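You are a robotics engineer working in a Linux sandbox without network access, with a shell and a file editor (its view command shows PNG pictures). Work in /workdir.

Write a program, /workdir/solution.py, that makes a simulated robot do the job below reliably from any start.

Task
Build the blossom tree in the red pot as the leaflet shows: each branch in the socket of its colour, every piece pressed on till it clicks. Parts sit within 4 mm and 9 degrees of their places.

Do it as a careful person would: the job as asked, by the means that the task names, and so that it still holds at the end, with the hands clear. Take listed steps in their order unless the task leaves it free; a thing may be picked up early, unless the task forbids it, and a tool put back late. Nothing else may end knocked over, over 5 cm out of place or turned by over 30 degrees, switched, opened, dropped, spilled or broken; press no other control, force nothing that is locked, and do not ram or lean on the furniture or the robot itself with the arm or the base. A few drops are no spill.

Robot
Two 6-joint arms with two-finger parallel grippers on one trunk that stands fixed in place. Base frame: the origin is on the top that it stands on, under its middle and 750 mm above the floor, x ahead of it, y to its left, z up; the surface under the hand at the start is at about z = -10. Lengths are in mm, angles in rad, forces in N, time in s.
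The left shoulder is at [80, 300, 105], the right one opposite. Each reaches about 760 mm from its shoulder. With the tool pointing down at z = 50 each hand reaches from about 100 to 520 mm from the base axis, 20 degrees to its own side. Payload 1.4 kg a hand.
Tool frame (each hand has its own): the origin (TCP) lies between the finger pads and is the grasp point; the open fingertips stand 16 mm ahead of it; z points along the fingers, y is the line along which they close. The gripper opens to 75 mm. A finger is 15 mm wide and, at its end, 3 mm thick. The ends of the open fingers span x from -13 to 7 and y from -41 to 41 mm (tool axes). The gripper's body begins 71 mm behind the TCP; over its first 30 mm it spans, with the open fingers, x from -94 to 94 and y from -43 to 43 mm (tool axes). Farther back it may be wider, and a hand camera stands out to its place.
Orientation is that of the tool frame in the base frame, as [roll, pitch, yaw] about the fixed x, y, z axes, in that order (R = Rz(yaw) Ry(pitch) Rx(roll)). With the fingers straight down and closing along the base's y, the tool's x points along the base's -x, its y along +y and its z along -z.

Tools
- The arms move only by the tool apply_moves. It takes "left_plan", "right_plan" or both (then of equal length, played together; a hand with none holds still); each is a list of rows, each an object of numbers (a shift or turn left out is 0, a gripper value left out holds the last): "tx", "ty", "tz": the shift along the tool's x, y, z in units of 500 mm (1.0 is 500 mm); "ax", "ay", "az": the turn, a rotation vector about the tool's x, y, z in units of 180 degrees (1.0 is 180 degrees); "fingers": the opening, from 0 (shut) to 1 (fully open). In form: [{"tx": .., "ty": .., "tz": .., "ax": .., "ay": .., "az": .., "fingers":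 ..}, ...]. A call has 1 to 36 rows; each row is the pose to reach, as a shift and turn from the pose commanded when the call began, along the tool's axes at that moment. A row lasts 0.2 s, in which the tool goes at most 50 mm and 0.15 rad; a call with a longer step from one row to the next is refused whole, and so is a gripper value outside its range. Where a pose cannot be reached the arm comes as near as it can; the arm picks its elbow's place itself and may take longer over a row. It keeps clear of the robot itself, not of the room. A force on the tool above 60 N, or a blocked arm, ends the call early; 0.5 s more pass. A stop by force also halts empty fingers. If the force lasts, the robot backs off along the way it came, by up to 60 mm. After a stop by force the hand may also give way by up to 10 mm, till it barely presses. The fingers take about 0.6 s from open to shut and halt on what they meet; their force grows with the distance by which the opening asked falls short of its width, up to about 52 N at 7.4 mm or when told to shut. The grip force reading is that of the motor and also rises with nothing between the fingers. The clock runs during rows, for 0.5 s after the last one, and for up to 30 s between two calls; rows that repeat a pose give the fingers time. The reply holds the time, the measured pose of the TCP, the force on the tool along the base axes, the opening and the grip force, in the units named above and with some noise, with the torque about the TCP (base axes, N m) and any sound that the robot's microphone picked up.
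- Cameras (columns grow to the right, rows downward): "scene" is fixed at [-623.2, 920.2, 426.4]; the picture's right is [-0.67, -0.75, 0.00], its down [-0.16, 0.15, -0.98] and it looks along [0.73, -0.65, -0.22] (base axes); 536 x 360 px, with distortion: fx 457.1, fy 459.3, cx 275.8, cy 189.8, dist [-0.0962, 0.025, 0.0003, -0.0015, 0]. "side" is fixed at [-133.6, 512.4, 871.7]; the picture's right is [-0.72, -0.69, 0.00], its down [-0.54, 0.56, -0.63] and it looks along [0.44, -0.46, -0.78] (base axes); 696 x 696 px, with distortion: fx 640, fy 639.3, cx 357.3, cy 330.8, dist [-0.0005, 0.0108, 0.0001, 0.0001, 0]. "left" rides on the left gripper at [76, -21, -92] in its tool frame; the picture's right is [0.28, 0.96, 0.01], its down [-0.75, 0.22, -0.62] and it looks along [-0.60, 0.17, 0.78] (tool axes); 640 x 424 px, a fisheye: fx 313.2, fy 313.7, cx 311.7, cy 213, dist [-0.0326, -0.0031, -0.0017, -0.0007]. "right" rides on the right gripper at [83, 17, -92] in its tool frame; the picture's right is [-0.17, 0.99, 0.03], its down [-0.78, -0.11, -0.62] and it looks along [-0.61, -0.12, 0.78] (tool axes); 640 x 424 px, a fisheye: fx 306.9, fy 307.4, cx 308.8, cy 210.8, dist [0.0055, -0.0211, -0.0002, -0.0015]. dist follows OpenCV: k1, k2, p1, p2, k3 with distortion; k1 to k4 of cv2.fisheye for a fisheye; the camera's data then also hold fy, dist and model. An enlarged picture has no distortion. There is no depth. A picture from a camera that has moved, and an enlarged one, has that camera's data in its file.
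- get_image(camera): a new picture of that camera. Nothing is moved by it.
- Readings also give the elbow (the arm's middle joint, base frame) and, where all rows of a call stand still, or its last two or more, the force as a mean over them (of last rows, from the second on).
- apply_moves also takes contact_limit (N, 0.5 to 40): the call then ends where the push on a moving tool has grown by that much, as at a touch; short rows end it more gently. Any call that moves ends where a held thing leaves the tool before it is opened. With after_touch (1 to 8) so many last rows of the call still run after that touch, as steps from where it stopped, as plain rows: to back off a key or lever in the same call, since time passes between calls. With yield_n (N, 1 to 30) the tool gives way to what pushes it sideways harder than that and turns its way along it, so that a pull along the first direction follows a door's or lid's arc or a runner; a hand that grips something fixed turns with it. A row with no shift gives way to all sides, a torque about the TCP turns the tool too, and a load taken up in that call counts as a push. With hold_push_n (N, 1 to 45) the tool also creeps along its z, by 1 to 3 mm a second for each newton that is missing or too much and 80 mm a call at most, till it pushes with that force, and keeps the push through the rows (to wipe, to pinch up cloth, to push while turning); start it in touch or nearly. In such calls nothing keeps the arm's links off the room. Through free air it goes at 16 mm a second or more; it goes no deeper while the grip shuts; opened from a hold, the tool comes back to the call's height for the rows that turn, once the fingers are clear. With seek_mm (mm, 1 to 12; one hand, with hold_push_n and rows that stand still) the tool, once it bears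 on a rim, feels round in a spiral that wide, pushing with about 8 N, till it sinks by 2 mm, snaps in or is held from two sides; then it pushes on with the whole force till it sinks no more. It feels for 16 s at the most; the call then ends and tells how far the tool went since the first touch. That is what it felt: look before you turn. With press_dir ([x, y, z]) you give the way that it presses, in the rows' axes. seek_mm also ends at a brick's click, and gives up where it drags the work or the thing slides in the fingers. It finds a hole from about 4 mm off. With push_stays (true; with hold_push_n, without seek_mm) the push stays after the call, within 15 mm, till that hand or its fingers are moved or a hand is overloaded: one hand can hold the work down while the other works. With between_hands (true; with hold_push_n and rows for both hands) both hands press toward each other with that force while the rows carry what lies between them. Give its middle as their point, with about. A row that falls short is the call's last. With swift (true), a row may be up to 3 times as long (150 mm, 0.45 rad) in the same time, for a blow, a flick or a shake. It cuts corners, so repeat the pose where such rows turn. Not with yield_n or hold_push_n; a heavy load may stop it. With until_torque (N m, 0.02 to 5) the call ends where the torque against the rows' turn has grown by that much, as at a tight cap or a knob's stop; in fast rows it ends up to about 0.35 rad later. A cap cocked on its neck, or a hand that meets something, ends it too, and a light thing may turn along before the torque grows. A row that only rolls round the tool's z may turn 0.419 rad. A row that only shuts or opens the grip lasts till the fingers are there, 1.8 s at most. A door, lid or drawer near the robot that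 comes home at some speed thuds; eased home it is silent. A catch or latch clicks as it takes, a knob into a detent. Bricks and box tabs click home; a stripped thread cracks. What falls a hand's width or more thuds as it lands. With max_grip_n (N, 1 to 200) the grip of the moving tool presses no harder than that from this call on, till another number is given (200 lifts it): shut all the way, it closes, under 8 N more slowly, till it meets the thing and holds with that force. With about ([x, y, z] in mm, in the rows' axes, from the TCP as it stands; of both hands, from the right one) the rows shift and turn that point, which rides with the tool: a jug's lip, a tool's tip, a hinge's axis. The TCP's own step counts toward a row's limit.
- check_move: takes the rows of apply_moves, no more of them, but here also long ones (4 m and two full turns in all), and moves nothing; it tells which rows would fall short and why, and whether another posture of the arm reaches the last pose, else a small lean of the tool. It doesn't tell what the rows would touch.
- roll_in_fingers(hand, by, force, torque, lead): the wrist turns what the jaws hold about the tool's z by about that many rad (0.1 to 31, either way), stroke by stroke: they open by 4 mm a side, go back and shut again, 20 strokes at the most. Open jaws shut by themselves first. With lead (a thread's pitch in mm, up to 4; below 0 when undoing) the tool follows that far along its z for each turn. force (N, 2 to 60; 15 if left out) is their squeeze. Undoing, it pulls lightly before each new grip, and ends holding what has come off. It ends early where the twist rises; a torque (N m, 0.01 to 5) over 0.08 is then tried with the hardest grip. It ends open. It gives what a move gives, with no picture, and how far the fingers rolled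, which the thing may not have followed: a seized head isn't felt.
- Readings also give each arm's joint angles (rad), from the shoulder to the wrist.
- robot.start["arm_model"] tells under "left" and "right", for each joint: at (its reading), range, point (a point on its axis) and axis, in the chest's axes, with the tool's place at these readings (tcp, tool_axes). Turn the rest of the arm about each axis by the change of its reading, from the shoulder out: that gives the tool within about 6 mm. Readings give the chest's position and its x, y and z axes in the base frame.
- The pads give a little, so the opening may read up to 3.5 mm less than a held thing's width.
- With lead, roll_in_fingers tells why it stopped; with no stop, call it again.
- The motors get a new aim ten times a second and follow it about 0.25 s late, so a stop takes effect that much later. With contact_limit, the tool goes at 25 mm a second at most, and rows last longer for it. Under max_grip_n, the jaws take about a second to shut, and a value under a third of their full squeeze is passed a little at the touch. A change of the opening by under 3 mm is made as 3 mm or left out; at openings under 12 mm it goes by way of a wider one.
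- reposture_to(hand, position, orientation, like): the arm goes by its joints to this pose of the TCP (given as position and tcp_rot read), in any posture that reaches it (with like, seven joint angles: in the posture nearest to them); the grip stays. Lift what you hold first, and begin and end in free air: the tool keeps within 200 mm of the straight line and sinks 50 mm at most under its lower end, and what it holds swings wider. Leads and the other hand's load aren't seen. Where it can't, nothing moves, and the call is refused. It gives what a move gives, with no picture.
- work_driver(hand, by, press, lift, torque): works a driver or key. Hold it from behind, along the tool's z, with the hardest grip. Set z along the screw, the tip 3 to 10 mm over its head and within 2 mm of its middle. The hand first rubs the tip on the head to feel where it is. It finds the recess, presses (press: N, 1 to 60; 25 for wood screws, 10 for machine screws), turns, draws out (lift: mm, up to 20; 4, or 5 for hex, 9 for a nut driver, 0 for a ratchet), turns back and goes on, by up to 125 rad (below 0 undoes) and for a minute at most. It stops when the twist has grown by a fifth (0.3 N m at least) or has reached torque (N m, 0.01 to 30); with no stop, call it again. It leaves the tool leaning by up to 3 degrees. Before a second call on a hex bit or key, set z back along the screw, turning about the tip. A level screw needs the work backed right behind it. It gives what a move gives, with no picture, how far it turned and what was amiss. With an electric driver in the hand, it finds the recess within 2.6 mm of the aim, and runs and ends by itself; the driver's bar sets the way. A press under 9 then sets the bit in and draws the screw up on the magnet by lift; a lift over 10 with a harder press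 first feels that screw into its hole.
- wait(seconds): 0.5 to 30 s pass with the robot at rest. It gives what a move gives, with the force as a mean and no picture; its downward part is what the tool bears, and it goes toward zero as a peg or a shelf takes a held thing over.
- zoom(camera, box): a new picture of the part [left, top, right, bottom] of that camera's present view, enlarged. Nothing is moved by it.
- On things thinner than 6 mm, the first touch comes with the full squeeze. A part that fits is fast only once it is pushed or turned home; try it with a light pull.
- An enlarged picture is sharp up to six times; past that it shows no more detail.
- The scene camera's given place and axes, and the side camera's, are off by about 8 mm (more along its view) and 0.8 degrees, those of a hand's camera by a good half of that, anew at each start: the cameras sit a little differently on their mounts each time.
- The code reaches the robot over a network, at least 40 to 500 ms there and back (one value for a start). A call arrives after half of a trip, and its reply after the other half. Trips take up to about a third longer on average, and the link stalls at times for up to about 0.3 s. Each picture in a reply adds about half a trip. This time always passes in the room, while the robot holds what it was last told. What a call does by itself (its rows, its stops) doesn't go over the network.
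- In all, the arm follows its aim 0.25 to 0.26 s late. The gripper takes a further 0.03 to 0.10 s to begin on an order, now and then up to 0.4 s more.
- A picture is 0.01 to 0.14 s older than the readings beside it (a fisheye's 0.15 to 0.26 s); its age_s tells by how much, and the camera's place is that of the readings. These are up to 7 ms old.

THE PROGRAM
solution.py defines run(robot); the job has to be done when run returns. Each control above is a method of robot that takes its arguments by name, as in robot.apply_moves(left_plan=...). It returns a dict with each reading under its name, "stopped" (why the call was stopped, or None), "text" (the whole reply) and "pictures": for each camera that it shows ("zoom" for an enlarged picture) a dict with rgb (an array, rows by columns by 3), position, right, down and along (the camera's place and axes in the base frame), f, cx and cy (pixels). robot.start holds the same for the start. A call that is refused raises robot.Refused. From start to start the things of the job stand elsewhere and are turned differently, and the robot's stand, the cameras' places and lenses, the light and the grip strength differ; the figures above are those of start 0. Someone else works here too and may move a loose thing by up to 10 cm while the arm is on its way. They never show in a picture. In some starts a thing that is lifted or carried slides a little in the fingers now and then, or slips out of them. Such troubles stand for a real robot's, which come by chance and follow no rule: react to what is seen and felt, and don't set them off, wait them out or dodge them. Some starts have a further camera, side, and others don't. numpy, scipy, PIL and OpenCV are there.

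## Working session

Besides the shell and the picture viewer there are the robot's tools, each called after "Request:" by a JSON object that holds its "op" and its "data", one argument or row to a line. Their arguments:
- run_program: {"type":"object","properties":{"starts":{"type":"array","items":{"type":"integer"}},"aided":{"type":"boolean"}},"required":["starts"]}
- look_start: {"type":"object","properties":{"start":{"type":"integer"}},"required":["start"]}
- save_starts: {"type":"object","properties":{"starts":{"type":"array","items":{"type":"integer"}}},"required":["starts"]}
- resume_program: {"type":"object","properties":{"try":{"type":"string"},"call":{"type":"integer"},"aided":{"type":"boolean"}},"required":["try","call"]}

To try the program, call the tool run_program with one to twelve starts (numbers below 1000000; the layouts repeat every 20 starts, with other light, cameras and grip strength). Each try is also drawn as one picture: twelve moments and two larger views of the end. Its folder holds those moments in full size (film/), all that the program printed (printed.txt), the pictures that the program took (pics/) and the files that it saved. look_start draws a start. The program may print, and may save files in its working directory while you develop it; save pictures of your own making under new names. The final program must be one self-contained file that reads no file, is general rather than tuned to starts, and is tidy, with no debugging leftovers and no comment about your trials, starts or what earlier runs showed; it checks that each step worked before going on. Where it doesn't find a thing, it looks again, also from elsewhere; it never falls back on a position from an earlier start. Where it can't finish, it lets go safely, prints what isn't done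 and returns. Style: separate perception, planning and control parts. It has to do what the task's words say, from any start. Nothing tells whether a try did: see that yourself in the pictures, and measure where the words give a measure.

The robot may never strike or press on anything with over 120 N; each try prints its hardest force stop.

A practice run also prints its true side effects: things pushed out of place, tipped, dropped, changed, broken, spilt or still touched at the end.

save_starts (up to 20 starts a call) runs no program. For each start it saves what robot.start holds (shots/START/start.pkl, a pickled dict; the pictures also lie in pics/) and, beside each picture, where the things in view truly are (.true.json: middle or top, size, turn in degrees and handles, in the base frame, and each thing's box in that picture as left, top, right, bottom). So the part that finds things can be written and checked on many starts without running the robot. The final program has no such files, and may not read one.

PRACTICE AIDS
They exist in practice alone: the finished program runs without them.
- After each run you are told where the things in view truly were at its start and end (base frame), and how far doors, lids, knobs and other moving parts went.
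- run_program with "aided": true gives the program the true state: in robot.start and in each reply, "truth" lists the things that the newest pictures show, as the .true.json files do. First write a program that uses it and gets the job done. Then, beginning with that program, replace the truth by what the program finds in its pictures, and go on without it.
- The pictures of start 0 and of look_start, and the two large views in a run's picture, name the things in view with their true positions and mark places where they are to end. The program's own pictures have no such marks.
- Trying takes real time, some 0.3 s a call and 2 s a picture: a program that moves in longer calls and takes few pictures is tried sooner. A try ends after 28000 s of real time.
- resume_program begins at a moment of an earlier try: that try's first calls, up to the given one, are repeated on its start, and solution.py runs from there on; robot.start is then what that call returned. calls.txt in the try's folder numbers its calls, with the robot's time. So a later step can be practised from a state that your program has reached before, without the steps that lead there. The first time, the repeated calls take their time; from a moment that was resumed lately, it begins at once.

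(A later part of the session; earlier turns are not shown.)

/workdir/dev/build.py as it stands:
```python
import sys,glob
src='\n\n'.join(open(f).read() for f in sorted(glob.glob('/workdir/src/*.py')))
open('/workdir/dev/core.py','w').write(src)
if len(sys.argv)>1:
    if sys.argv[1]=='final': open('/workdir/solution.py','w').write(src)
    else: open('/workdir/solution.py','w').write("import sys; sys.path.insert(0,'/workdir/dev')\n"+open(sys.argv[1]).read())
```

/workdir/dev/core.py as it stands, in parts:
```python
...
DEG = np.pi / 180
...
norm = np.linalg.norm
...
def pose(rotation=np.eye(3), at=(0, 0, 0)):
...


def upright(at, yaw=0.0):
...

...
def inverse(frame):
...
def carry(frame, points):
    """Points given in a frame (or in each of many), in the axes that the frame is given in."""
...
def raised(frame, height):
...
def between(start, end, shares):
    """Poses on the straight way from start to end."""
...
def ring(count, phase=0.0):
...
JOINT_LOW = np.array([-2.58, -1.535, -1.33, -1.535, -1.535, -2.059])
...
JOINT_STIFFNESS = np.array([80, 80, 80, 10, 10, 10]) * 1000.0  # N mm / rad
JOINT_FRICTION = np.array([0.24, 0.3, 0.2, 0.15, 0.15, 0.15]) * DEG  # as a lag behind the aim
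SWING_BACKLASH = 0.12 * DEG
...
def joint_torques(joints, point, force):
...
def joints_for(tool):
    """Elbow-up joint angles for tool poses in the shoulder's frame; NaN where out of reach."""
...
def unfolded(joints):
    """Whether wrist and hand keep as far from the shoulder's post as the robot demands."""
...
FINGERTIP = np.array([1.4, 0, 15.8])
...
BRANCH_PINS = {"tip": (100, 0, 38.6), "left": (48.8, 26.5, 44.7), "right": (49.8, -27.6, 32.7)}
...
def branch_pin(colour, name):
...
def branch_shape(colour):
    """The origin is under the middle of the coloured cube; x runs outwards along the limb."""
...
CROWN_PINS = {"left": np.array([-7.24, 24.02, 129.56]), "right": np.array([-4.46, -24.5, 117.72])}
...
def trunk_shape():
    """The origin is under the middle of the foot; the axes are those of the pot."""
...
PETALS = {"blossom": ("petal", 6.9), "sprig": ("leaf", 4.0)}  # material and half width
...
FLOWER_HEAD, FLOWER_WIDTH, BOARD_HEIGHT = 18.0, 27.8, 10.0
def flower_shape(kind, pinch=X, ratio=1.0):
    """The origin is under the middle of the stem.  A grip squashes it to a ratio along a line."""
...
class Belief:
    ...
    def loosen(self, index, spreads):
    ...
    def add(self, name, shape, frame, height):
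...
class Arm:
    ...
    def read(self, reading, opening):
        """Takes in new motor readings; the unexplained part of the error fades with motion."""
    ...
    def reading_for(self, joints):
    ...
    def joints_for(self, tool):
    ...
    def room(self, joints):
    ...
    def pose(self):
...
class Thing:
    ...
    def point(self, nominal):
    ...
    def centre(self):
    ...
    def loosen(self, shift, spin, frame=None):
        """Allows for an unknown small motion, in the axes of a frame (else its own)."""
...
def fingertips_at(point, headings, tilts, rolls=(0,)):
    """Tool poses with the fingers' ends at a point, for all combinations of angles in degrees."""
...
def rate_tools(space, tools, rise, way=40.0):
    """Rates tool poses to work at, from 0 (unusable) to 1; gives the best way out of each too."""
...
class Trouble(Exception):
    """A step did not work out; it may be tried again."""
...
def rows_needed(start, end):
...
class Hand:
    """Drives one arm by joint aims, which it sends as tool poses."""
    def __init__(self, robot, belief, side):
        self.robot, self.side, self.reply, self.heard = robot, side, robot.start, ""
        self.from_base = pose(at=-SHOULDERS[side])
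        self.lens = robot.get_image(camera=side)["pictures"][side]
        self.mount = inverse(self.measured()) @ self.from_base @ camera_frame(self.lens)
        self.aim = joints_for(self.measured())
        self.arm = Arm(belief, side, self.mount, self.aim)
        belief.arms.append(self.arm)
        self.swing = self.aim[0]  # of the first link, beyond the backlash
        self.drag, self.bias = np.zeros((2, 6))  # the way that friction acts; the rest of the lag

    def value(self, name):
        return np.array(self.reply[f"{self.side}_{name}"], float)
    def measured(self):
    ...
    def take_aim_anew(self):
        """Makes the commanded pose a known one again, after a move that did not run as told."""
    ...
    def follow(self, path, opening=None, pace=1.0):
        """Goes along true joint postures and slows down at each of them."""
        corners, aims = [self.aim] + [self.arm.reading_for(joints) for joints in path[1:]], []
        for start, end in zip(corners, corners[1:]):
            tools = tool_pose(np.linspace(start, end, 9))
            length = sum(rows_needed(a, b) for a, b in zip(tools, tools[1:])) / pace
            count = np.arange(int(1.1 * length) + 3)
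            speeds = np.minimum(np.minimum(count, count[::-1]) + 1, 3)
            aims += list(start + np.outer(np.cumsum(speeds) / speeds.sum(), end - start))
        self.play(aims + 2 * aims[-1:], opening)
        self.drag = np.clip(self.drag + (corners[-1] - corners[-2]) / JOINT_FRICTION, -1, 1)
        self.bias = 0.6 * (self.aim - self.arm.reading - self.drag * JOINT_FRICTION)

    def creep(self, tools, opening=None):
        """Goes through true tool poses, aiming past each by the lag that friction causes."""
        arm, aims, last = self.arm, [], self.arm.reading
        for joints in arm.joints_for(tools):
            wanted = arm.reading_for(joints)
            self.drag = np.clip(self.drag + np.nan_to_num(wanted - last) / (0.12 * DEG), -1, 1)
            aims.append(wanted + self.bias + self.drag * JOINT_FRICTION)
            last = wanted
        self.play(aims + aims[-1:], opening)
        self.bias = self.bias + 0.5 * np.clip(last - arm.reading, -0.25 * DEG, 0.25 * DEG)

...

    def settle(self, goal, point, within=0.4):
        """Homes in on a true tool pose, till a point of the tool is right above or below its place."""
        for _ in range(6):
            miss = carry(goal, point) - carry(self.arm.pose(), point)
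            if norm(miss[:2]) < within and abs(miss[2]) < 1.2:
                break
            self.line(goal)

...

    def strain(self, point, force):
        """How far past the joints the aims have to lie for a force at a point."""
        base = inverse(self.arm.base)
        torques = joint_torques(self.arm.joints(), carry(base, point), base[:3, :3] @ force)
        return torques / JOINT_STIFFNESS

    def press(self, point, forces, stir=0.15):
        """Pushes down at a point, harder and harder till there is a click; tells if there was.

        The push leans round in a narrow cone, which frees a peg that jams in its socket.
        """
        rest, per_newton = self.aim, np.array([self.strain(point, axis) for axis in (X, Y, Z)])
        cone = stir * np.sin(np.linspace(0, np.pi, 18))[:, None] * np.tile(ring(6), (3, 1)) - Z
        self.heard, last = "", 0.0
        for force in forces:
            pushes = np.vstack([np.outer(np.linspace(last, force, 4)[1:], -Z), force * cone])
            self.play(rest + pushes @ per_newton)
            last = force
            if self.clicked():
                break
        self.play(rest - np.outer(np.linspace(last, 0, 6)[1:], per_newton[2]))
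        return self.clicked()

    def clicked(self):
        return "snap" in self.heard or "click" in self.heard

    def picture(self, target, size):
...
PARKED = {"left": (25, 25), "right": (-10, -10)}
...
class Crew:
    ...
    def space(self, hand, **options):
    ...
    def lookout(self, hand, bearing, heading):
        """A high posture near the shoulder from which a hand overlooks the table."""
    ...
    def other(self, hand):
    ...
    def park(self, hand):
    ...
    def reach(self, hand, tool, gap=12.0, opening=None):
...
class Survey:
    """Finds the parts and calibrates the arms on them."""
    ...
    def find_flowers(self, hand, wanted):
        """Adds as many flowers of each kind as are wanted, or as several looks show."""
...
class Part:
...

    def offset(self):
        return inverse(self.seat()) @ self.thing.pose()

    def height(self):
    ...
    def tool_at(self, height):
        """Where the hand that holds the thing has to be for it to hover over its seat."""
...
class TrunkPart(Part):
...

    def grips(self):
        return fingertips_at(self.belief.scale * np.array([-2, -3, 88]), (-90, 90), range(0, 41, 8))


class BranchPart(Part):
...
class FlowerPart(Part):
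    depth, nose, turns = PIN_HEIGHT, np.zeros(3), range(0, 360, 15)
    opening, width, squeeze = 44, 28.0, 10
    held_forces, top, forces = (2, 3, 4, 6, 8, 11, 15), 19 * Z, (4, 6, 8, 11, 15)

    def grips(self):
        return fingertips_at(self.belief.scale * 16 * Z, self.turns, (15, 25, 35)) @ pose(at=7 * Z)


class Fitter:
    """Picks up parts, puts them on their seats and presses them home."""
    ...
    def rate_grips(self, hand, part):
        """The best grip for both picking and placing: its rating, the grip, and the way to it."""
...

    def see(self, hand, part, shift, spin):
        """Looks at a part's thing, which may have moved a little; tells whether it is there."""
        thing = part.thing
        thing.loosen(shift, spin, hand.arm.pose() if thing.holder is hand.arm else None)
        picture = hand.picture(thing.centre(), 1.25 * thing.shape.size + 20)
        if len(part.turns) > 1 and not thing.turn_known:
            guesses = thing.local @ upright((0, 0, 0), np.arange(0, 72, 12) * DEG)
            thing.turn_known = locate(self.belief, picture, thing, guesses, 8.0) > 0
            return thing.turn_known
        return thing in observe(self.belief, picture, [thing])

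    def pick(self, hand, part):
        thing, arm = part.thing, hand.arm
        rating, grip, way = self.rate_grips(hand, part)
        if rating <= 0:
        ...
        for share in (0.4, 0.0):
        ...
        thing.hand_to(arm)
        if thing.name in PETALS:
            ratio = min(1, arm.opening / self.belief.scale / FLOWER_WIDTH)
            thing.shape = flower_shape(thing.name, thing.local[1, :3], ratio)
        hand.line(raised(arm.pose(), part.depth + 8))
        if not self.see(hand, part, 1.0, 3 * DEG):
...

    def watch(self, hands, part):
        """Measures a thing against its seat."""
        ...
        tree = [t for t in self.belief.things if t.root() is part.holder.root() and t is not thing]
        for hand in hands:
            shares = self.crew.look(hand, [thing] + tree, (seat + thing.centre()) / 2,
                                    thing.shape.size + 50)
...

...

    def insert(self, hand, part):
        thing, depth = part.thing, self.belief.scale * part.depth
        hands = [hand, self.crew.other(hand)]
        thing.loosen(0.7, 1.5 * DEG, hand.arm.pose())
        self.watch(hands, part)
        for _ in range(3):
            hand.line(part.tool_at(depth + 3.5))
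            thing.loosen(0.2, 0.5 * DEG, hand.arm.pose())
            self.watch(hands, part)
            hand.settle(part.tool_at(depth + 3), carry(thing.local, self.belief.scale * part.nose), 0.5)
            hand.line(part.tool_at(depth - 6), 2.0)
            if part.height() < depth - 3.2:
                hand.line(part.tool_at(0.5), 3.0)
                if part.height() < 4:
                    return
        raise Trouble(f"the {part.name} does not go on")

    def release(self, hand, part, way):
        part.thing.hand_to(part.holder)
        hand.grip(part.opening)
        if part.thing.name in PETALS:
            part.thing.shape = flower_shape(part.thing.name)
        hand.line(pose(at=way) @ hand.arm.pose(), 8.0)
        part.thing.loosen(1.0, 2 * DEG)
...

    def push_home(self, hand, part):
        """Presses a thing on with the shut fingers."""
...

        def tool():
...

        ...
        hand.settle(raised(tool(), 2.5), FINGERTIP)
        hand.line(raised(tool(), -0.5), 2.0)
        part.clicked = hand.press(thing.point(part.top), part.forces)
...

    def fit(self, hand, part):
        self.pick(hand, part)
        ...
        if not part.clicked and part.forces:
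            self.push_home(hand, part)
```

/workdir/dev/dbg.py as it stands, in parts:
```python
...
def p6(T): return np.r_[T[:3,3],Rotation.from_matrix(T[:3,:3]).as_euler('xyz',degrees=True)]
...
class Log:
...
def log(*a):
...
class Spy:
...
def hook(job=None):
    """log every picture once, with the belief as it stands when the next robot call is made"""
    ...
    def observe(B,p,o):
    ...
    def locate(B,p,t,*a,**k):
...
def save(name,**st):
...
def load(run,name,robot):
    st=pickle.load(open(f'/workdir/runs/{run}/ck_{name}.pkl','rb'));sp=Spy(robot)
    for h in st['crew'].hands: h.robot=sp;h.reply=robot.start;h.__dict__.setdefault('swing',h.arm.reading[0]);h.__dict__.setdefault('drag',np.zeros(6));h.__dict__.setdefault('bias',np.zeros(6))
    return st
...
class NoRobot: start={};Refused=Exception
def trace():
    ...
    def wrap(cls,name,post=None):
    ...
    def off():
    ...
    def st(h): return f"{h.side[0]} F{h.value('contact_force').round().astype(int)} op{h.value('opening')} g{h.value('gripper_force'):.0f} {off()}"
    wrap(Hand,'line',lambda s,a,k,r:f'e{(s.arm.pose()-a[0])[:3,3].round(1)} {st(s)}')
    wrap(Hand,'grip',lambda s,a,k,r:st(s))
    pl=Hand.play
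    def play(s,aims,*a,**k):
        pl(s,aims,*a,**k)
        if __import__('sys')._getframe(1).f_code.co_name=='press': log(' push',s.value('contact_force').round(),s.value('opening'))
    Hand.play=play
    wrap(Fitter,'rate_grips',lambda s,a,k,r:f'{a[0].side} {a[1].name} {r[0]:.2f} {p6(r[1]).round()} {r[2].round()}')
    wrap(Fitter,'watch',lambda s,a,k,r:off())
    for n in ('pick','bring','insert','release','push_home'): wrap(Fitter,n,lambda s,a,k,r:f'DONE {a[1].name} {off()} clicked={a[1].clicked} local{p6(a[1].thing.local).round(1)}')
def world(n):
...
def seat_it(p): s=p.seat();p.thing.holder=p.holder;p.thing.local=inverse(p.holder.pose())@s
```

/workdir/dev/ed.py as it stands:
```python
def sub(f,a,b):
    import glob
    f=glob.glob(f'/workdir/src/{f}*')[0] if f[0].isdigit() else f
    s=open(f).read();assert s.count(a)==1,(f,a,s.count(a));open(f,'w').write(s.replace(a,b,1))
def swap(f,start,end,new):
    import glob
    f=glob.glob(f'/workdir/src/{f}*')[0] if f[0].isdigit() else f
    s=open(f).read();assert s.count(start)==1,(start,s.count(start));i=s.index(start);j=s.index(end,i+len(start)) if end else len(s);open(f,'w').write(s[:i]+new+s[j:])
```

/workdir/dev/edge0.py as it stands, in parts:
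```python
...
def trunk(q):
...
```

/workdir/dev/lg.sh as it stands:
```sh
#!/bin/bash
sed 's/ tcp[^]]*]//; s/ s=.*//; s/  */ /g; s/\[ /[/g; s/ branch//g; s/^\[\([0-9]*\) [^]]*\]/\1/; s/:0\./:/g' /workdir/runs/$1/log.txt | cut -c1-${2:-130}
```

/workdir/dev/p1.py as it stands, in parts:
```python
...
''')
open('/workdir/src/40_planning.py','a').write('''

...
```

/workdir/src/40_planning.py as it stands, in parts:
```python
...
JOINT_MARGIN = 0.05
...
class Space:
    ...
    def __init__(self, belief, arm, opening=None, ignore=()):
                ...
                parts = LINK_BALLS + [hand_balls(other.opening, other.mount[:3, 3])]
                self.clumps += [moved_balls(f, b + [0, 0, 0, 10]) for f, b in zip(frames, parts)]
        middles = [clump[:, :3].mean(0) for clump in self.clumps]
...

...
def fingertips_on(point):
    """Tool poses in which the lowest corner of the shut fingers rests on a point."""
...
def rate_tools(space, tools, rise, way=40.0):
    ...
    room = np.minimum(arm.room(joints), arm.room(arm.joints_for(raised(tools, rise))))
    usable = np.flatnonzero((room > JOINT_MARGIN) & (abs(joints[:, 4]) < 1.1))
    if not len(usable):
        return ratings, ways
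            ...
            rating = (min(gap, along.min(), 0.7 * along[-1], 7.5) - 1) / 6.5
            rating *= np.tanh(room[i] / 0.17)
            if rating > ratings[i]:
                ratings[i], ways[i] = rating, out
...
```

```bash
cd /workdir/dev; cat > q.py <<'EOF'
from ed import *
sub('10','np.array([0.24, 0.3, 0.2, 0.15, 0.15, 0.15]) * DEG','np.array([0.26, 0.33, 0.07, 0.23, 0.19, 0.12]) * DEG')
sub('50','''        self.drag, self.bias = np.zeros((2, 6))  # the way that friction acts; the rest of the lag
''','''        self.drag, self.bias = np.zeros((2, 6))  # the way that friction acts; the rest of the lag
        self.friction = JOINT_FRICTION
''')
sub('50','''        self.drag = np.clip(self.drag + (corners[-1] - corners[-2]) / JOINT_FRICTION, -1, 1)
        self.bias = 0.6 * (self.aim - self.arm.reading - self.drag * JOINT_FRICTION)
''','''        self.drag = np.clip(self.drag + (corners[-1] - corners[-2]) / JOINT_FRICTION, -1, 1)
        self.bias = 0.4 * self.bias + 0.6 * (self.aim - self.arm.reading - self.drag * self.friction)
''')
swap('50','    def creep(','    def settle(','''    def creep(self, tools, opening=None, free=True):
        """Goes through true tool poses, aiming past each by the lag that friction causes.

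        A move that ends in free air also teaches that lag.
        """
        arm, aims, last = self.arm, [], self.arm.reading
        for joints in arm.joints_for(tools):
            wanted = arm.reading_for(joints)
            self.drag = np.clip(self.drag + np.nan_to_num(wanted - last) / (0.12 * DEG), -1, 1)
            aims.append(wanted + self.bias + self.drag * self.friction)
            last = wanted
        self.play(aims + aims[-1:], opening)
        if free:
            lag = last - arm.reading
            lag *= min(1, 0.7 * DEG / norm(lag))
            self.bias, self.friction = self.bias + 0.3 * lag, self.friction + 0.04 * lag * self.drag

    def line(self, goal, step=6.0, **options):
        """Goes straight to a true tool pose, by a step for each row and slower at the end."""
        start = self.arm.pose()
        count = int(40 * rows_needed(start, goal) / step + 0.5) + 1
        self.creep(between(start, goal, 1 - np.linspace(1, 0, count + 1)[1:] ** 1.5), **options)

    def feel_down(self, start, goal, radius):
        """Sinks from one tool pose to another in a widening spiral."""
        shares = np.linspace(0, 1, 28)
        aside = radius * (0.2 + 0.8 * shares[:, None]) * np.tile(ring(7), (4, 1))
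        self.creep(np.array([*(pose(at=aside) @ between(start, goal, shares)), goal]), free=False)

''')
EOF
python3 q.py
sed -i "s/h.__dict__.setdefault('bias',np.zeros(6))/h.__dict__.setdefault('bias',np.zeros(6));h.__dict__.setdefault('friction',JOINT_FRICTION)/" dbg.py
cat > q.py <<'EOF'
from ed import *
swap('70','    def see(','    def pick(','''    def see(self, hand, part, shift, spin):
        """Looks at a part's thing, which may have moved a little; tells whether it is there."""
        thing = part.thing
        part.reshape()
        thing.loosen(shift, spin, hand.arm.pose() if thing.holder is hand.arm else None)
        picture = hand.picture(thing.centre(), 1.25 * thing.shape.size + 20)
        if len(part.turns) > 1 and not thing.turn_known:
            guesses = thing.local @ upright((0, 0, 0), np.arange(0, 72, 12) * DEG)
            thing.turn_known = locate(self.belief, picture, thing, guesses, 8.0) > 0
            return thing.turn_known
        return thing in observe(self.belief, picture, [thing])

''')
sub('70','''        if thing.name in PETALS:
            ratio = min(1, arm.opening / self.belief.scale / FLOWER_WIDTH)
            thing.shape = flower_shape(thing.name, thing.local[1, :3], ratio)
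''','')
sub('70','''        if part.thing.name in PETALS:
            part.thing.shape = flower_shape(part.thing.name)
''','''        part.reshape()
''')
sub('70','''    def offset(self):''','''    def reshape(self):
        """Gives the thing the shape that it has in its present holder."""

    def offset(self):''')
sub('70','''    def grips(self):
        return fingertips_at(self.belief.scale * 16 * Z,''','''    def reshape(self):
        thing, ratio = self.thing, 1.0
        if isinstance(thing.holder, Arm):
            ratio = min(1.0, thing.holder.opening / self.belief.scale / FLOWER_WIDTH)
        thing.shape = flower_shape(thing.name, thing.local[1, :3], ratio)

    def grips(self):
        return fingertips_at(self.belief.scale * 16 * Z,''')
sub('70','''        for hand in hands:
            shares''','''        part.reshape()
        for hand in hands:
            shares''')
swap('70','    def insert(','    def release(','''    def insert(self, hand, part):
        thing, depth = part.thing, self.belief.scale * part.depth
        hands = [hand, self.crew.other(hand)]
        thing.loosen([2.5, 0.4, 2.5], np.array([2, 4, 2]) * DEG, hand.arm.pose())
        self.watch(hands, part)
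        for radius in (1.5, 2.0, 2.5):
            hand.line(part.tool_at(depth + 4))
            thing.loosen(0.2, 0.5 * DEG, hand.arm.pose())
            self.watch(hands, part)
            hand.settle(part.tool_at(depth + 3), carry(thing.local, self.belief.scale * part.nose), 1.0)
            hand.feel_down(part.tool_at(depth + 1.5), part.tool_at(depth - 6), radius)
            if part.height() < depth - 3.2:
                hand.line(part.tool_at(0.5), 3.0, free=False)
                if part.height() < 4:
                    return
        raise Trouble(f"the {part.name} does not go on")

''')
sub('70','hand.line(raised(tool(), -0.5), 2.0)','hand.line(raised(tool(), -0.5), 2.0, free=False)')
sub('50','abs(miss[2]) < 1.2','abs(miss[2]) < 2')
sub('50','within=0.4','within=0.8')
sub('50','for _ in range(6):\n            miss','for _ in range(4):\n            miss')
sub('dbg.py',"    wrap(Hand,'grip'","    wrap(Hand,'feel_down',lambda s,a,k,r:st(s))\n    wrap(Hand,'grip'")
sub('dbg.py',"s.value('opening'))\n    Hand.play","s.value('opening'),off())\n    Hand.play")
sub('70','held_forces, top, forces = (2, 3, 4, 6, 8, 11, 15)','held_forces, top, forces = (1, 2, 3, 4, 5, 6, 8, 11, 15)')
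EOF
python3 q.py; python3 build.py e3.py
```

```text
(no output)
```

Request:
{"op": "resume_program", "data": {
  "try": "018_start0",
  "call": 129,
  "aided": true
}}

```text
start 0: the program ran to its end; ended at 447 s after 84 calls; force stops 0; side effects: none; picture: runs/032_start0/film.png
truly, at the start (base frame, mm): tree trunk middle [414.0, 143.0, 73.0], turned -88.0 degrees; red banded branch middle [276.0, 419.0, 30.0], turned -60.0 degrees; blue banded branch middle [373.0, 289.0, 30.0], turned 67.0 degrees; white banded branch middle [369.0, 429.0, 30.0], turned -136.0 degrees; green banded branch middle [280.0, 294.0, 30.0], turned 140.0 degrees; yellow blossom middle [305.0, -120.0, 11.0], turned -82.0 degrees; yellow blossom middle [405.0, -253.0, 11.0], turned -94.0 degrees; yellow blossom middle [298.0, -240.0, 11.0], turned -99.0 degrees; yellow blossom middle [371.0, -357.0, 11.0], turned -71.0 degrees; green leaf sprig middle [280.0, -304.0, 11.0], turned -97.0 degrees; yellow blossom middle [414.0, -118.0, 11.0], turned -102.0 degrees; yellow blossom middle [305.0, -185.0, 11.0], turned -88.0 degrees; green leaf sprig middle [330.0, -307.0, 11.0], turned -79.0 degrees; yellow blossom middle [342.0, -247.0, 11.0], turned -94.0 degrees; yellow blossom middle [426.0, -294.0, 11.0], turned -78.0 degrees; green leaf sprig middle [352.0, -183.0, 11.0], turned -91.0 degrees
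truly, at the end (base frame, mm): tree trunk middle [287.0, 131.0, 94.0], turned -80.0 degrees; red banded branch middle [276.0, 419.0, 30.0], turned -60.0 degrees; blue banded branch middle [373.0, 289.0, 30.0], turned 67.0 degrees; white banded branch middle [369.0, 429.0, 30.0], turned -136.0 degrees; green banded branch middle [280.0, 294.0, 30.0], turned 140.0 degrees; yellow blossom middle [305.0, -120.0, 11.0], turned -82.0 degrees; yellow blossom middle [405.0, -253.0, 11.0], turned -94.0 degrees; yellow blossom middle [298.0, -240.0, 11.0], turned -99.0 degrees; yellow blossom middle [371.0, -357.0, 11.0], turned -71.0 degrees; green leaf sprig middle [280.0, -304.0, 11.0], turned -97.0 degrees; yellow blossom middle [414.0, -118.0, 11.0], turned -102.0 degrees; yellow blossom middle [305.0, -185.0, 11.0], turned -88.0 degrees; green leaf sprig middle [330.0, -307.0, 11.0], turned -79.0 degrees; yellow blossom middle [342.0, -247.0, 11.0], turned -94.0 degrees; yellow blossom middle [426.0, -294.0, 11.0], turned -78.0 degrees; green leaf sprig middle [282.0, 105.0, 164.0], turned -57.0 degrees
```

```bash
cd /workdir/dev; ./lg.sh 032_start0 150
```

```text
0 start
7 14
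7 rate_grips right left 0.76 [-4. 0. 24. 180. 35. 180.] [0. 0. 40.]
9 locate 9 right loc blossom:90
10 line e[0.3 0.9 0.6] r F[1 0 1] op43.9 g0 
11 see 11 right blossom:93 
12 line e[0.3 0.4 0.7] r F[2 1 0] op43.9 g0 
13 grip r F[-2 -1 0] op25.2 g5 
14 line e[-0.9 -0.6 -1.5] r F[0 -1 -1] op23.7 g11 
15 see 15 right blossom:92 
15 pick DONE left clicked=False local[9.5 -1. 21.7 176.6 -35. -179.6]
18 bring DONE left off[1. -2.3 19.3 0.2 -0.4 -0.6] clicked=False local[9.5 -1. 21.7 176.6 -35. -179.6]
19 see 19 right blossom:90 trunk:86 
20 see 20 left blossom:95 trunk:80 
20 watch off[0.3 -1.8 18.9 0.1 -0.3 0.2]
21 line e[0.8 0.9 0.5] r F[0 -2 -1] op23.7 g11 off[1.2 -0.2 13.3 -0. -0.1 0.1]
22 see 22 right blossom:90 trunk:86 
23 see 23 left blossom:84 trunk:77 
23 watch off[0.4 0.3 12.8 0. 0.2 0.4]
24 feel_down r F[1 0 1] op28.2 g13 off[0.5 -0.9 3.4 -0.2 -0. 0.1]
25 line e[0.4 -0. 1.7] r F[2 2 1] op28.2 g13 off[0.3 -0.3 2.2 0. -0.2 0.1]
25 insert DONE left off[0.3 -0.3 2.2 0. -0.2 0.1] clicked=False local[9.5 -1. 21.9 177.4 -35.4 179.5]
26 push [1. -0. 2.] 28.2 off[-0.1 -0.3 0.9 -0. -0.1 -0.1]
27 push [-1. -1. -1.] 28.2 off[-0.4 -0.1 0.7 -0.2 -0.1 -0.1]
28 push [1. 0. 2.] 28.2 off[-0.4 0. 0.4 -0.2 -0. -0. ]
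29 REPLY {'heard': 'snap'}
29 push [-1. -3. 1.] 28.2 off[-0.3 -0.1 -1.1 -0.2 0.1 0. ]
30 push [-2. -2. -3.] 28.2 off[-0. -0.5 -0.1 -0.2 -0.2 -0.3]
31 grip r F[0 0 0] op44.2 g0 off[-0. -0.5 -0.1 -0.2 -0.2 -0.3]
32 line e[1.2 -0.7 -0.1] r F[0 -2 -2] op44.2 g0 off[-0. -0.5 -0.1 -0.2 -0.2 -0.3]
33 see 33 right blossom:89 trunk:67 
34 see 34 left blossom:91 trunk:69 
34 watch off[0.1 -0.1 0.2 0.2 -0.2 -0.1]
34 release DONE left off[0.1 -0.1 0.2 0.2 -0.2 -0.1] clicked=True local[-7.1 24.1 130.1 0.2 -0.2 44.9]
34 rate_grips right right 0.77 [-4. 0. 24. 180. 35. 180.] [0. 0. 40.]
37 locate 37 right loc sprig:95
39 line e[-1.6 -0.1 -1.5] r F[-1 0 0] op44.2 g0 
40 see 40 right sprig:72 
41 line e[0.4 0.3 0.1] r F[0 0 0] op44.2 g0 
42 grip r F[1 -1 0] op25.0 g8 
43 line e[-1.3 -0. -0.9] r F[0 0 -1] op25.0 g7 
44 see 44 right sprig:69 
44 pick DONE right clicked=False local[10.4 0.2 21.2 -179.7 -35.6 179.8]
46 bring DONE right off[0.2 -2.7 21.5 -0.4 -0.8 -0.3] clicked=False local[10.4 0.2 21.2 -179.7 -35.6 179.8]
47 see 47 right sprig:81 trunk:73 blossom:80 
48 see 48 left sprig:95 trunk:76 blossom:82 
48 watch off[0.8 -2.8 21.2 -0.8 -1.3 -0.3]
49 line e[-0.2 -0.8 -0.7] r F[-1 -1 0] op25.0 g8 off[-0.8 0.2 12.1 0.1 0. 0.1]
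50 see 50 right sprig:82 trunk:79 blossom:89 
51 see 51 left sprig:92 trunk:80 blossom:85 
51 watch off[-1.1 0.1 11.8 0.2 0.2 0. ]
52 line e[0.2 0.9 -1.7] r F[-2 -3 -2] op25.0 g8 off[0.9 -0.1 10.1 0.2 0. -0. ]
53 feel_down r F[-1 -2 -2] op25.0 g8 off[0.2 -0.3 2.4 -0.1 -0.1 -0.1]
54 line e[0.2 0.4 0.2] r F[1 0 1] op25.0 g7 off[0.4 -0.2 0.7 -0. 0.1 0. ]
54 insert DONE right off[0.4 -0.2 0.7 -0. 0.1 0. ] clicked=False local[9.7 -0.1 22.1 -180. -35.2 179.7]
55 push [-2. -2. -1.] 25.0 off[0.5 -0.4 0.2 -0. 0.1 -0.1]
56 push [-2. -2. 0.] 25.0 off[0.5 -0.2 -0. -0. 0.1 0. ]
57 push [-1. -2. 2.] 25.0 off[0.4 0.1 -0.3 0.1 0.2 0. ]
58 push [-2. -2. 3.] 25.0 off[0.5 -0.1 -0.7 0.1 0.2 -0. ]
59 push [-1. -2. 3.] 25.0 off[0.4 -0.1 -1.1 -0. 0.2 0.2]
60 push [-1. -0. 6.] 25.0 off[0.3 0.2 -1.3 0.1 0.2 0.1]
61 push [-1. -2. 6.] 25.0 off[-0.2 0.1 -1.8 0. 0.2 -0. ]
62 push [-2. -3. 7.] 25.0 off[-0.9 0.2 -2.4 0.2 0.7 -0. ]
63 push [-2. -3. 11.] 25.0 off[-1.9 0.8 -4.5 0.4 1. -0. ]
64 push [1. 2. 1.] 25.0 off[0.9 0.5 -0.1 0.2 0. 0. ]
65 grip r F[0 -1 0] op43.9 g0 off[0.9 0.5 -0.1 0.2 0. 0. ]
66 line e[-0.9 -0.3 -1.1] r F[-1 -3 -1] op43.9 g0 off[0.9 0.5 -0.1 0.2 0. 0. ]
67 see 67 right sprig:94 pot:94 trunk:63 blossom:91 
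68 see 68 left sprig:91 pot:1.00 trunk:70 blossom:84 
68 watch off[0.4 -0. 0.3 -0.1 -0.1 -0.2]
68 release DONE right off[0.4 -0. 0.3 -0.1 -0.1 -0.2] clicked=False local[-4.4 -24.2 118.3 -0.1 -0.1 74.8]
70 line e[0.4 0.8 0.3] r F[1 1 1] op0.0 g35 off[0.4 -0. 0.3 -0.1 -0.1 -0.2]
71 see 71 right sprig:93 pot:99 trunk:63 blossom:84 
71 watch off[0.4 -0. 0.3 -0.1 -0.1 -0.2]
72 line e[0.7 1.7 2.6] r F[2 2 2] op0.0 g36 off[0.4 -0. 0.3 -0.1 -0.1 -0.2]
73 line e[0.5 0.5 1.4] r F[-1 -3 -1] op0.0 g36 off[0.4 -0. 0.3 -0.1 -0.1 -0.2]
74 line e[1.7 3.4 4.2] r F[0 -1 1] op0.0 g36 off[0.4 -0. 0.3 -0.1 -0.1 -0.2]
75 push [-1. -3. 2.] 0.0 off[0.4 -0. 0.3 -0.1 -0.1 -0.2]
76 push [-3. -5. 3.] 0.0 off[0.4 -0. 0.3 -0.1 -0.1 -0.2]
77 push [0. 2. 9.] 0.0 off[0.4 -0. 0.3 -0.1 -0.1 -0.2]
78 push [0. 1. 12.] 0.0 off[0.4 -0. 0.3 -0.1 -0.1 -0.2]
79 push [0. -1. 15.] 0.0 off[0.4 -0. 0.3 -0.1 -0.1 -0.2]
80 push [-1. -3. 0.] 0.0 off[0.4 -0. 0.3 -0.1 -0.1 -0.2]
81 line e[-0.7 -0.8 -1.2] r F[-2 -2 -1] op0.0 g35 off[0.4 -0. 0.3 -0.1 -0.1 -0.2]
82 line e[-0.1 -1.1 -1.5] r F[-1 -3 -2] op0.0 g36 off[0.4 -0. 0.3 -0.1 -0.1 -0.2]
83 see 83 right sprig:93 pot:1.00 trunk:62 blossom:89 
84 see 84 left sprig:93 pot:1.00 trunk:70 blossom:88 
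84 watch off[-0.1 0.1 0.3 -0. 0.3 0.4]
84 push_home DONE right off[-0.1 0.1 0.3 -0. 0.3 0.4] clicked=False local[-4.6 -24.6 118.4 -0. 0.3 75.4]
84 end
```

```bash
cd /workdir/dev; cat g4.py; cat > g6.py <<'EOF'
from dbg import *
import sys
def table(n,move=None):
    st=world(n);crew=st['crew'];B=crew.belief;L,R=crew.hands;pot,trunk,br=st['pot'],st['trunk'],st['br'];F=Fitter(crew)
    for h in crew.hands: h.arm.read(h.arm.reading_for(crew.lookout(h,*PARKED[h.side])),40)
    if move: pot.local=move(pot.local,L)
    seat_it(TrunkPart('t',trunk,pot,np.eye(4)));s=f'{n} pot{p6(pot.pose())[[0,1,5]].round().astype(int)} '
    for c in br:
        p=BranchPart(c,br[c],trunk);s+=f'{c[0]}{F.rate_grips(L,p)[0]*100:.0f} ';seat_it(p)
    for c in [*br,'crown']:
        s+=f'| {c[0]} '
        for k in (BRANCH_PINS if c!='crown' else CROWN_PINS):
            f=B.add('blossom',flower_shape('blossom'),upright((0,0,0)),0)
            p=FlowerPart(k,f,br.get(c,trunk),pose(at=branch_pin(c,k) if c!='crown' else CROWN_PINS[k]));seat_it(p)
            r=[rate_tools(crew.space(h,opening=p.opening,ignore=[R.arm] if h is L else []),f.pose()@p.grips(),p.depth+6)[0].max() for h in (L,R)]
            s+='%d/%d '%tuple(min(9,np.ceil(10*v)) for v in r)
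    return s
if __name__=='__main__':
    from multiprocessing import Pool
    for s in Pool(2).imap(table,range(20,40)): print(s,flush=True)
EOF
time OMP_NUM_THREADS=1 python3 g6.py
```

```text
from dbg import *
import sys
for n in range(20,40):
    st=world(n);crew=st['crew'];B=crew.belief;L,R=crew.hands;pot,trunk,br=st['pot'],st['trunk'],st['br']
    F=Fitter(crew);parts=[TrunkPart('trunk',trunk,pot,np.eye(4))]+[BranchPart(c,br[c],trunk) for c in SOCKETS];o=''
    for p in parts:
        r,g,w=F.rate_grips(L,p);o+=f' {p.name[:1]} {r:.2f}{p6(g)[[0,1,3,4,5]].round().astype(int).tolist()}'.replace(', ',',');seat_it(p)
    P=p6(pot.pose());d=lambda x,s:int(norm((x-SHOULDERS[s])[:2]))
    print(n,f'{B.scale:.2f}',P[[0,1,5]].round().astype(int),o)
20 pot[269 133  11] r15 b11 w23 g10 | r 9/9 9/9 9/9 | b 9/0 9/9 9/8 | w 9/9 9/9 9/9 | g 9/0 9/0 9/8 | c 9/9 9/9 
21 pot[274  63  -5] r22 b11 w22 g10 | r 9/9 9/9 9/9 | b 9/9 9/9 9/8 | w 9/9 9/9 9/9 | g 9/7 9/8 9/9 | c 9/9 9/9 
22 pot[254 148  24] r17 b0 w23 g6 | r 9/9 9/9 9/9 | b 9/0 9/9 9/8 | w 9/9 9/9 9/9 | g 9/0 9/0 9/0 | c 9/9 9/9 
23 pot[288 124  -2] r21 b13 w21 g9 | r 9/9 9/9 9/9 | b 9/0 9/9 9/9 | w 9/9 9/9 9/9 | g 9/0 9/0 9/9 | c 9/9 9/9 
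24 pot[248  63  -4] r16 b11 w23 g17 | r 9/9 9/9 9/9 | b 9/9 9/9 9/9 | w 9/9 9/9 9/9 | g 9/9 9/9 9/9 | c 9/9 9/9 
25 pot[199  72  -1] r12 b0 w21 g7 | r 8/8 8/9 9/8 | b 7/3 8/9 8/8 | w 9/8 9/8 9/8 | g 8/8 8/8 8/9 | c 8/8 8/8 
26 pot[269  40 -19] r15 b10 w21 g7 | r 8/9 8/9 8/8 | b 8/8 8/8 8/8 | w 9/8 9/8 9/8 | g 8/8 8/8 8/8 | c 8/8 8/8 
27 pot[283  36 -12] r18 b11 w18 g8 | r 8/8 8/8 8/8 | b 8/8 8/8 8/8 | w 8/8 8/8 8/8 | g 8/8 8/8 8/8 | c 8/8 8/8 
28 pot[247 150   1] r16 b14 w19 g12 | r 9/9 9/9 9/9 | b 9/0 9/9 9/0 | w 9/9 9/9 9/9 | g 9/0 9/0 9/0 | c 9/9 9/9 
29 pot[261 105   2] r14 b13 w20 g11 | r 9/9 9/9 9/9 | b 9/0 9/9 9/7 | w 9/9 9/9 9/9 | g 9/0 9/0 9/9 | c 9/9 9/9 
30 pot[298 106   9] r16 b12 w20 g6 | r 8/8 8/8 8/8 | b 8/8 8/8 8/8 | w 8/8 8/8 8/8 | g 8/0 8/0 8/5 | c 8/8 8/8 
31 pot[229 170  16] r12 b0 w17 g5 | r 9/9 9/9 9/9 | b 0/0 7/7 7/0 | w 9/9 9/8 9/9 | g 9/0 8/0 9/0 | c 8/8 8/9 
32 pot[236 145  10] r14 b8 w20 g19 | r 9/9 9/9 9/9 | b 7/0 9/6 9/6 | w 9/9 9/9 9/9 | g 9/0 9/0 9/7 | c 9/9 9/9 
33 pot[271 104   7] r15 b15 w20 g15 | r 9/9 9/9 9/9 | b 9/9 9/9 9/9 | w 9/9 9/9 9/9 | g 9/0 9/9 9/9 | c 9/9 9/9 
34 pot[253  92  -3] r14 b13 w19 g18 | r 9/9 9/9 9/9 | b 9/8 9/9 9/8 | w 9/9 9/9 9/9 | g 9/0 9/8 9/9 | c 9/9 9/9 
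35 pot[235 175   9] r14 b11 w20 g9 | r 9/9 9/9 9/9 | b 7/0 9/1 9/0 | w 9/9 9/9 9/9 | g 9/0 9/0 9/0 | c 9/9 9/9 
36 pot[257 176   9] r14 b13 w19 g9 | r 9/9 9/9 9/9 | b 9/0 9/9 9/0 | w 9/9 9/9 9/9 | g 9/0 9/0 9/0 | c 9/9 9/9 
37 pot[230 173  15] r14 b0 w16 g9 | r 9/9 9/9 9/9 | b 5/0 9/2 9/0 | w 9/9 9/9 9/9 | g 9/0 9/0 9/0 | c 9/8 9/9 
38 pot[250 147  -3] r15 b15 w18 g12 | r 9/9 9/9 9/9 | b 9/0 9/3 9/0 | w 9/9 9/9 9/9 | g 9/0 9/0 9/7 | c 9/9 9/9 
39 pot[275  34  -1] r21 b16 w22 g13 | r 9/9 9/9 9/9 | b 9/9 9/9 9/9 | w 9/9 9/9 9/9 | g 9/9 9/9 9/9 | c 9/9 9/9 
real	0m36.520s
user	1m9.764s
sys	0m0.294s
```

```bash
cd /workdir/dev; cat > q.py <<'EOF'
from g6 import *
def job(a):
    n,(dx,dy,dz)=a
    s=table(n,lambda T,L:T@upright((dx,dy,0),dz*DEG)).split('|')
    return f'{a[1]} {s[0]}{s[2]}'
from multiprocessing import Pool
for s in Pool(2).imap(job,[(n,m) for n in (22,25,31,37) for m in ((0,-20,0),(0,-38,0),(20,0,0),(38,0,0),(0,0,-15))]): print(s,flush=True)
EOF
OMP_NUM_THREADS=1 python3 q.py; cat p1.py | head -0; ./lg.sh 026_start31 150 | head -30
```

```text
(0, -20, 0) 22 pot[262 130  24] r17 b5 w23 g15  b 9/7 9/9 9/8 
(0, -38, 0) 22 pot[269 114  24] r17 b7 w23 g14  b 9/9 9/9 9/9 
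(20, 0, 0) 22 pot[272 156  24] r17 b1 w23 g5  b 9/0 9/9 9/7 
(38, 0, 0) 22 pot[289 164  24] r17 b7 w23 g6  b 9/0 9/9 9/0 
(0, 0, -15) 22 pot[254 148   9] r17 b10 w23 g12  b 9/0 9/9 9/6 
(0, -20, 0) 25 pot[199  52  -1] r12 b7 w21 g6  b 7/7 9/9 9/8 
(0, -38, 0) 25 pot[198  34  -1] r12 b7 w21 g6  b 8/8 9/9 9/8 
(20, 0, 0) 25 pot[219  72  -1] r20 b7 w21 g6  b 8/8 8/9 9/8 
(38, 0, 0) 25 pot[237  71  -1] r20 b7 w21 g1  b 8/8 9/9 9/8 
(0, 0, -15) 25 pot[199  72 -16] r12 b7 w21 g9  b 8/4 8/9 8/8 
(0, -20, 0) 31 pot[235 151  16] r12 b0 w17 g5  b 4/0 8/8 8/8 
(0, -38, 0) 31 pot[240 134  16] r12 b0 w17 g8  b 6/0 8/8 8/8 
(20, 0, 0) 31 pot[249 176  16] r12 b0 w17 g6  b 4/0 8/8 8/0 
(38, 0, 0) 31 pot[266 181  16] r12 b10 w17 g7  b 7/0 8/8 8/0 
(0, 0, -15) 31 pot[229 170   1] r12 b9 w17 g4  b 7/0 6/3 8/0 
(0, -20, 0) 37 pot[235 154  15] r14 b0 w16 g14  b 8/0 9/8 9/7 
(0, -38, 0) 37 pot[240 136  15] r14 b0 w16 g16  b 8/0 9/9 9/7 
(20, 0, 0) 37 pot[249 178  15] r14 b0 w16 g10  b 8/0 9/7 9/0 
(38, 0, 0) 37 pot[267 183  15] r14 b12 w16 g11  b 9/0 9/6 9/0 
(0, 0, -15) 37 pot[230 173   0] r14 b12 w16 g9  b 9/0 8/0 9/0 
0 start
1 [0. 0. 0.02 0.25]
3 line e[-0.6 0.4 -0.4] l F[1 1 2] op50.2 g0 
3 [229.33 169.99 40.42 -0.09 0.22 16.3 ]
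4 8 left F[-0.7 0.6 -0.3] op50.2 g0.0
5 14 left F[-1.7 2.1 1.3] op50.2 g0.1
6 20 left F[-1.8 4.3 1.9] op50.2 g0.0
7 30 left F[-0.1 2.4 1.8] op50.2 g0.1
8 45 left F[-1.1 3.7 2.6] op50.2 g0.0
9 60 left F[-1.9 3.9 4.7] op50.2 g0.0
10 80 left F[-1.1 2.6 5.7] op50.2 g0.0
11 95 left F[0.1 4.6 9.4] op50.2 g0.0
12 line e[0.2 -3.1 -3.4] l F[0 0 -2] op50.2 g0 
13 line e[0.6 -2.9 -2.9] l F[0 1 -1] op50.2 g0 
```

```bash
cd /workdir/dev; ls ../shots | tr '\n' ' '; ls ../shots/5 ../shots/5/pics; cat > tru.py <<'EOF'
import json,glob,numpy as np
def truth(n):
    out={}
    for f in glob.glob(f'/workdir/shots/{n}/**/*.true.json',recursive=True):
        d=json.load(open(f))
        for t in (d if isinstance(d,list) else d.get('things',[])):
            m=t.get('middle') or t.get('top');out[t['name'],tuple(m)]=t
    return list(out.values())
EOF
cat > q.py <<'EOF'
from tru import *
print(truth(5)[0])
for n in range(20):
    fl=np.array([t['middle'] for t in truth(n) if 'blossom' in t['name'] or 'sprig' in t['name']])
    r=np.sort(np.linalg.norm(fl[:,:2]-[60,-300],axis=1));l=np.sort(np.linalg.norm(fl[:,:2]-[60,300],axis=1))
    print(n,len(fl),r[[0,1,-1]].round(),(l<590).sum(),l[0].round())
print({t['name'] for n in range(20) for t in truth(n)})
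EOF
python3 q.py
```

```text
0 1 10 11 12 13 14 15 16 17 18 19 2 3 4 5 6 7 8 9 ../shots/5:
pics
start.pkl

../shots/5/pics:
000_left.json
000_left.png
000_left.true.json
000_right.json
000_right.png
000_right.true.json
000_scene.json
000_scene.png
000_scene.true.json
000_side.json
000_side.png
000_side.true.jsonTraceback (most recent call last):
  File "/workdir/dev/q.py", line 2, in <module>
    print(truth(5)[0])
          ~~~~~^^^
  File "/workdir/dev/tru.py", line 7, in truth
    m=t.get('middle') or t.get('top');out[t['name'],tuple(m)]=t
                                                    ~~~~~^^^
TypeError: 'NoneType' object is not iterable
```

```bash
cd /workdir/dev; head -c 500 ../shots/5/pics/000_right.true.json | tr -d ' \n'; echo; cat tr.py
```

```text
{"time_s":0.0,"things":[{"name":"treetrunk","centre":[344.0,76.0,78.0],"size":[79.0,61.0,164.0],"yaw":-92.0,"tilt":0,"foot_top_z":[-4.0,160.0]},{"name":"redbandedbranch","centre":[220.0,358.0,34.0],"size":[110.0,65.0,70.0],"yaw":-64.0,"tilt":1,"foot_top_z":[-3.0,70.0]},{"name":"bluebandedbranch","centre":[312.0,224.0,34.0],"size":[105.0,62.0,70.0],"yaw":63.0,"tilt":1,"foot_top_z":[-2.0,70.0]},{"name":"whitebandedbranch","centre":[31
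import json,collections
for i in range(20):
    T={}
    for c in ['scene','left','right','side']:
        for t in json.load(open(f'shots/{i}/pics/000_{c}.true.json'))['things']:
            T[(t['name'],tuple(t['centre']))]=t
    print('start',i,dict(collections.Counter(k[0] for k in T if 'branch' not in k[0])))
    for t in T.values():
        if 'blossom' in t['name'] or 'sprig' in t['name']: continue
        print('   ',t['name'][:10],t['centre'],t['size'],t['yaw'],t['tilt'],t['foot_top_z'],{k:v for k,v in t.items() if k not in('name','centre','size','yaw','tilt','foot_top_z','box')})
    b=[t for t in T.values() if 'blossom' in t['name'] or 'sprig' in t['name']]
    print('    bl',b[0]['size'],b[0]['foot_top_z'],min(t['centre'][0] for t in b),max(t['centre'][0] for t in b),min(t['centre'][1] for t in b),max(t['centre'][1] for t in b))
```

```bash
cd /workdir/dev; sed -i "s/m=t.get('middle') or t.get('top')/m=t['centre']/" tru.py; sed -i "s/t\['middle'\]/t['centre']/; /truth(5)/d" q.py; python3 q.py
```

```text
0 11 [220. 245. 398.] 4 486.0
1 11 [175. 184. 335.] 1 573.0
2 11 [233. 246. 377.] 5 486.0
3 11 [246. 262. 387.] 6 495.0
4 11 [186. 191. 316.] 2 509.0
5 11 [146. 151. 293.] 4 502.0
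6 11 [127. 151. 281.] 2 570.0
7 11 [139. 163. 294.] 4 520.0
8 11 [290. 300. 435.] 5 475.0
9 11 [234. 245. 372.] 5 475.0
10 11 [196. 204. 379.] 4 495.0
11 11 [284. 288. 443.] 6 442.0
12 11 [261. 266. 424.] 5 519.0
13 11 [248. 260. 364.] 6 478.0
14 11 [170. 193. 331.] 4 537.0
15 11 [251. 257. 403.] 6 515.0
16 11 [272. 282. 405.] 6 470.0
17 11 [242. 245. 394.] 7 448.0
18 11 [281. 303. 448.] 7 449.0
19 11 [142. 148. 294.] 4 510.0
{'yellow blossom', 'green banded branch', 'tree trunk', 'green leaf sprig', 'white banded branch', 'blue banded branch', 'red banded branch'}
```

```bash
cd /workdir/dev; cat > q.py <<'EOF'
from ed import *
# ---- planning
sub('40','''            rating *= np.tanh(room[i] / 0.17)
''','''            rating *= np.tanh(room[i] / 0.17) * bent[i]
''')
sub('40','''    usable = np.flatnonzero((room > JOINT_MARGIN) & (abs(joints[:, 4]) < 1.1))
    if not len(usable):''','''    bent = np.minimum((joints[:, 2] - JOINT_LOW[2] - 0.3) / 0.3, 1)
    usable = np.flatnonzero((room > JOINT_MARGIN) & (abs(joints[:, 4]) < 1.1) & (bent > 0))
    if not len(usable):''')
sub('40','b + [0, 0, 0, 10]','b + [0, 0, 0, 20]')
open('/workdir/src/40_planning.py','a').write('''

def strain(arm, joints, point, force):
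    """How far past the joints their aims have to lie for a force at a point."""
    base = inverse(arm.base)
    return joint_torques(joints, carry(base, point), base[:3, :3] @ force) / JOINT_STIFFNESS


def best_press(space, point, force):
    """How best to press down on a point with shut fingers: a rating, the tool pose, the way out."""
    arm, tools = space.arm, fingertips_on(point)
    ratings, ways = rate_tools(space, raised(tools, 8), 10)
    for i in np.flatnonzero(ratings):
        joints = arm.joints_for(tools[i])
        past = strain(arm, joints, point, -force * Z)
        possible = arm.room(joints + past) > 0.003 * force and unfolded(joints + past - arm.offset)
        ratings[i] *= possible * np.exp(-norm(past))
    best = ratings.argmax()
    return ratings[best], tools[best], ways[best]
''')
# ---- control
swap('50','    def strain(','    def clicked(','''    def press(self, point, forces, stir=0.15):
        """Pushes down at a point, harder and harder till there is a click; tells if there was.

        The push leans round in a narrow cone, which frees a peg that jams in its socket.  It ends
        early where the work gives way.
        """
        arm, rest, start = self.arm, self.aim, self.arm.pose()[2, 3]
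        per_newton = np.array([strain(arm, arm.joints(), point, axis) for axis in (X, Y, Z)])
        cone = stir * np.sin(np.linspace(0, np.pi, 18))[:, None] * np.tile(ring(6), (3, 1)) - Z
        self.heard, last = "", 0.0
        for force in forces:
            pushes = np.vstack([np.outer(np.linspace(last, force, 4)[1:], -Z), force * cone])
            self.play(rest + pushes @ per_newton)
            last = force
            if self.clicked() or start - arm.pose()[2, 3] > 4 + 0.45 * force:
                break
        self.play(rest - np.outer(np.linspace(last, 0, 7)[1:], per_newton[2]))
        return self.clicked()

''')
swap('70','    def push_home(','    def fit(','''    def push_home(self, part):
        """Presses a thing on with the shut fingers of the hand that is best placed for it."""
        crew, thing, planned = self.crew, part.thing, part.thing.point(part.top)
        options = [(*best_press(crew.space(hand, opening=0, ignore=[crew.other(hand).arm]), planned,
                                part.forces[-1]), hand) for hand in crew.hands]
        rating, planned_tool, way, hand = max(options, key=lambda option: option[0])
        if rating <= 0:
            raise Trouble(f"there is no room to press on the {part.name}")

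        def tool(height):
            return pose(at=thing.point(part.top) - planned + height * Z) @ planned_tool

        crew.park(crew.other(hand))
        crew.reach(hand, pose(at=way) @ tool(5), 10.0, opening=0)
        hand.line(tool(7))
        self.watch([hand], part)
        hand.settle(tool(3), FINGERTIP)
        hand.line(tool(-0.5), 2.0, free=False)
        part.clicked = hand.press(thing.point(part.top), part.forces)
        hand.line(tool(7), free=False)
        hand.line(pose(at=way) @ hand.arm.pose(), 8.0)
        thing.loosen(1.0, 2 * DEG)
        self.watch([hand], part)

''')
sub('70','self.push_home(hand, part)','self.push_home(part)')
sub('dbg.py',"wrap(Fitter,n,lambda s,a,k,r:f'DONE {a[1].name} {off()} clicked={a[1].clicked} local{p6(a[1].thing.local).round(1)}')","wrap(Fitter,n,lambda s,a,k,r:f'DONE {Log.part.name} {off()} clicked={Log.part.clicked} local{p6(Log.part.thing.local).round(1)}')")
EOF
python3 q.py; cat > e2.py <<'EOF'
from dbg import *
def run(robot):
    hook();trace();st=load('018_start0','planted',robot);crew=st['crew'];B=crew.belief;L,R=crew.hands;pot,trunk,br=st['pot'],st['trunk'],st['br'];s=B.scale
    trunk.shape=trunk_shape();B.fixtures.pop()
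    for c in br: br[c].shape=branch_shape(c)
    F=Fitter(crew);crew.park(L);st['fl']=Survey(crew).find_flowers(R,dict(blossom=10,sprig=4));log(len(st['fl']))
    for h in (L,R):
        a=h.measured();log('lag',(h.aim-h.arm.reading)/DEG);h.take_aim_anew();log('anew',p6(inverse(a)@h.measured()),(h.aim-h.arm.reading)/DEG,h.reply['text'][:0],list(h.reply)[:3])
    for c in ('blue','red','green','white'): F.fit(L,BranchPart(c,br[c],trunk));save(c,**st)
    crew.park(L);crew.park(R)
    save('four',**st);log('end')
EOF
python3 build.py e2.py
```

```text
(no output)
```

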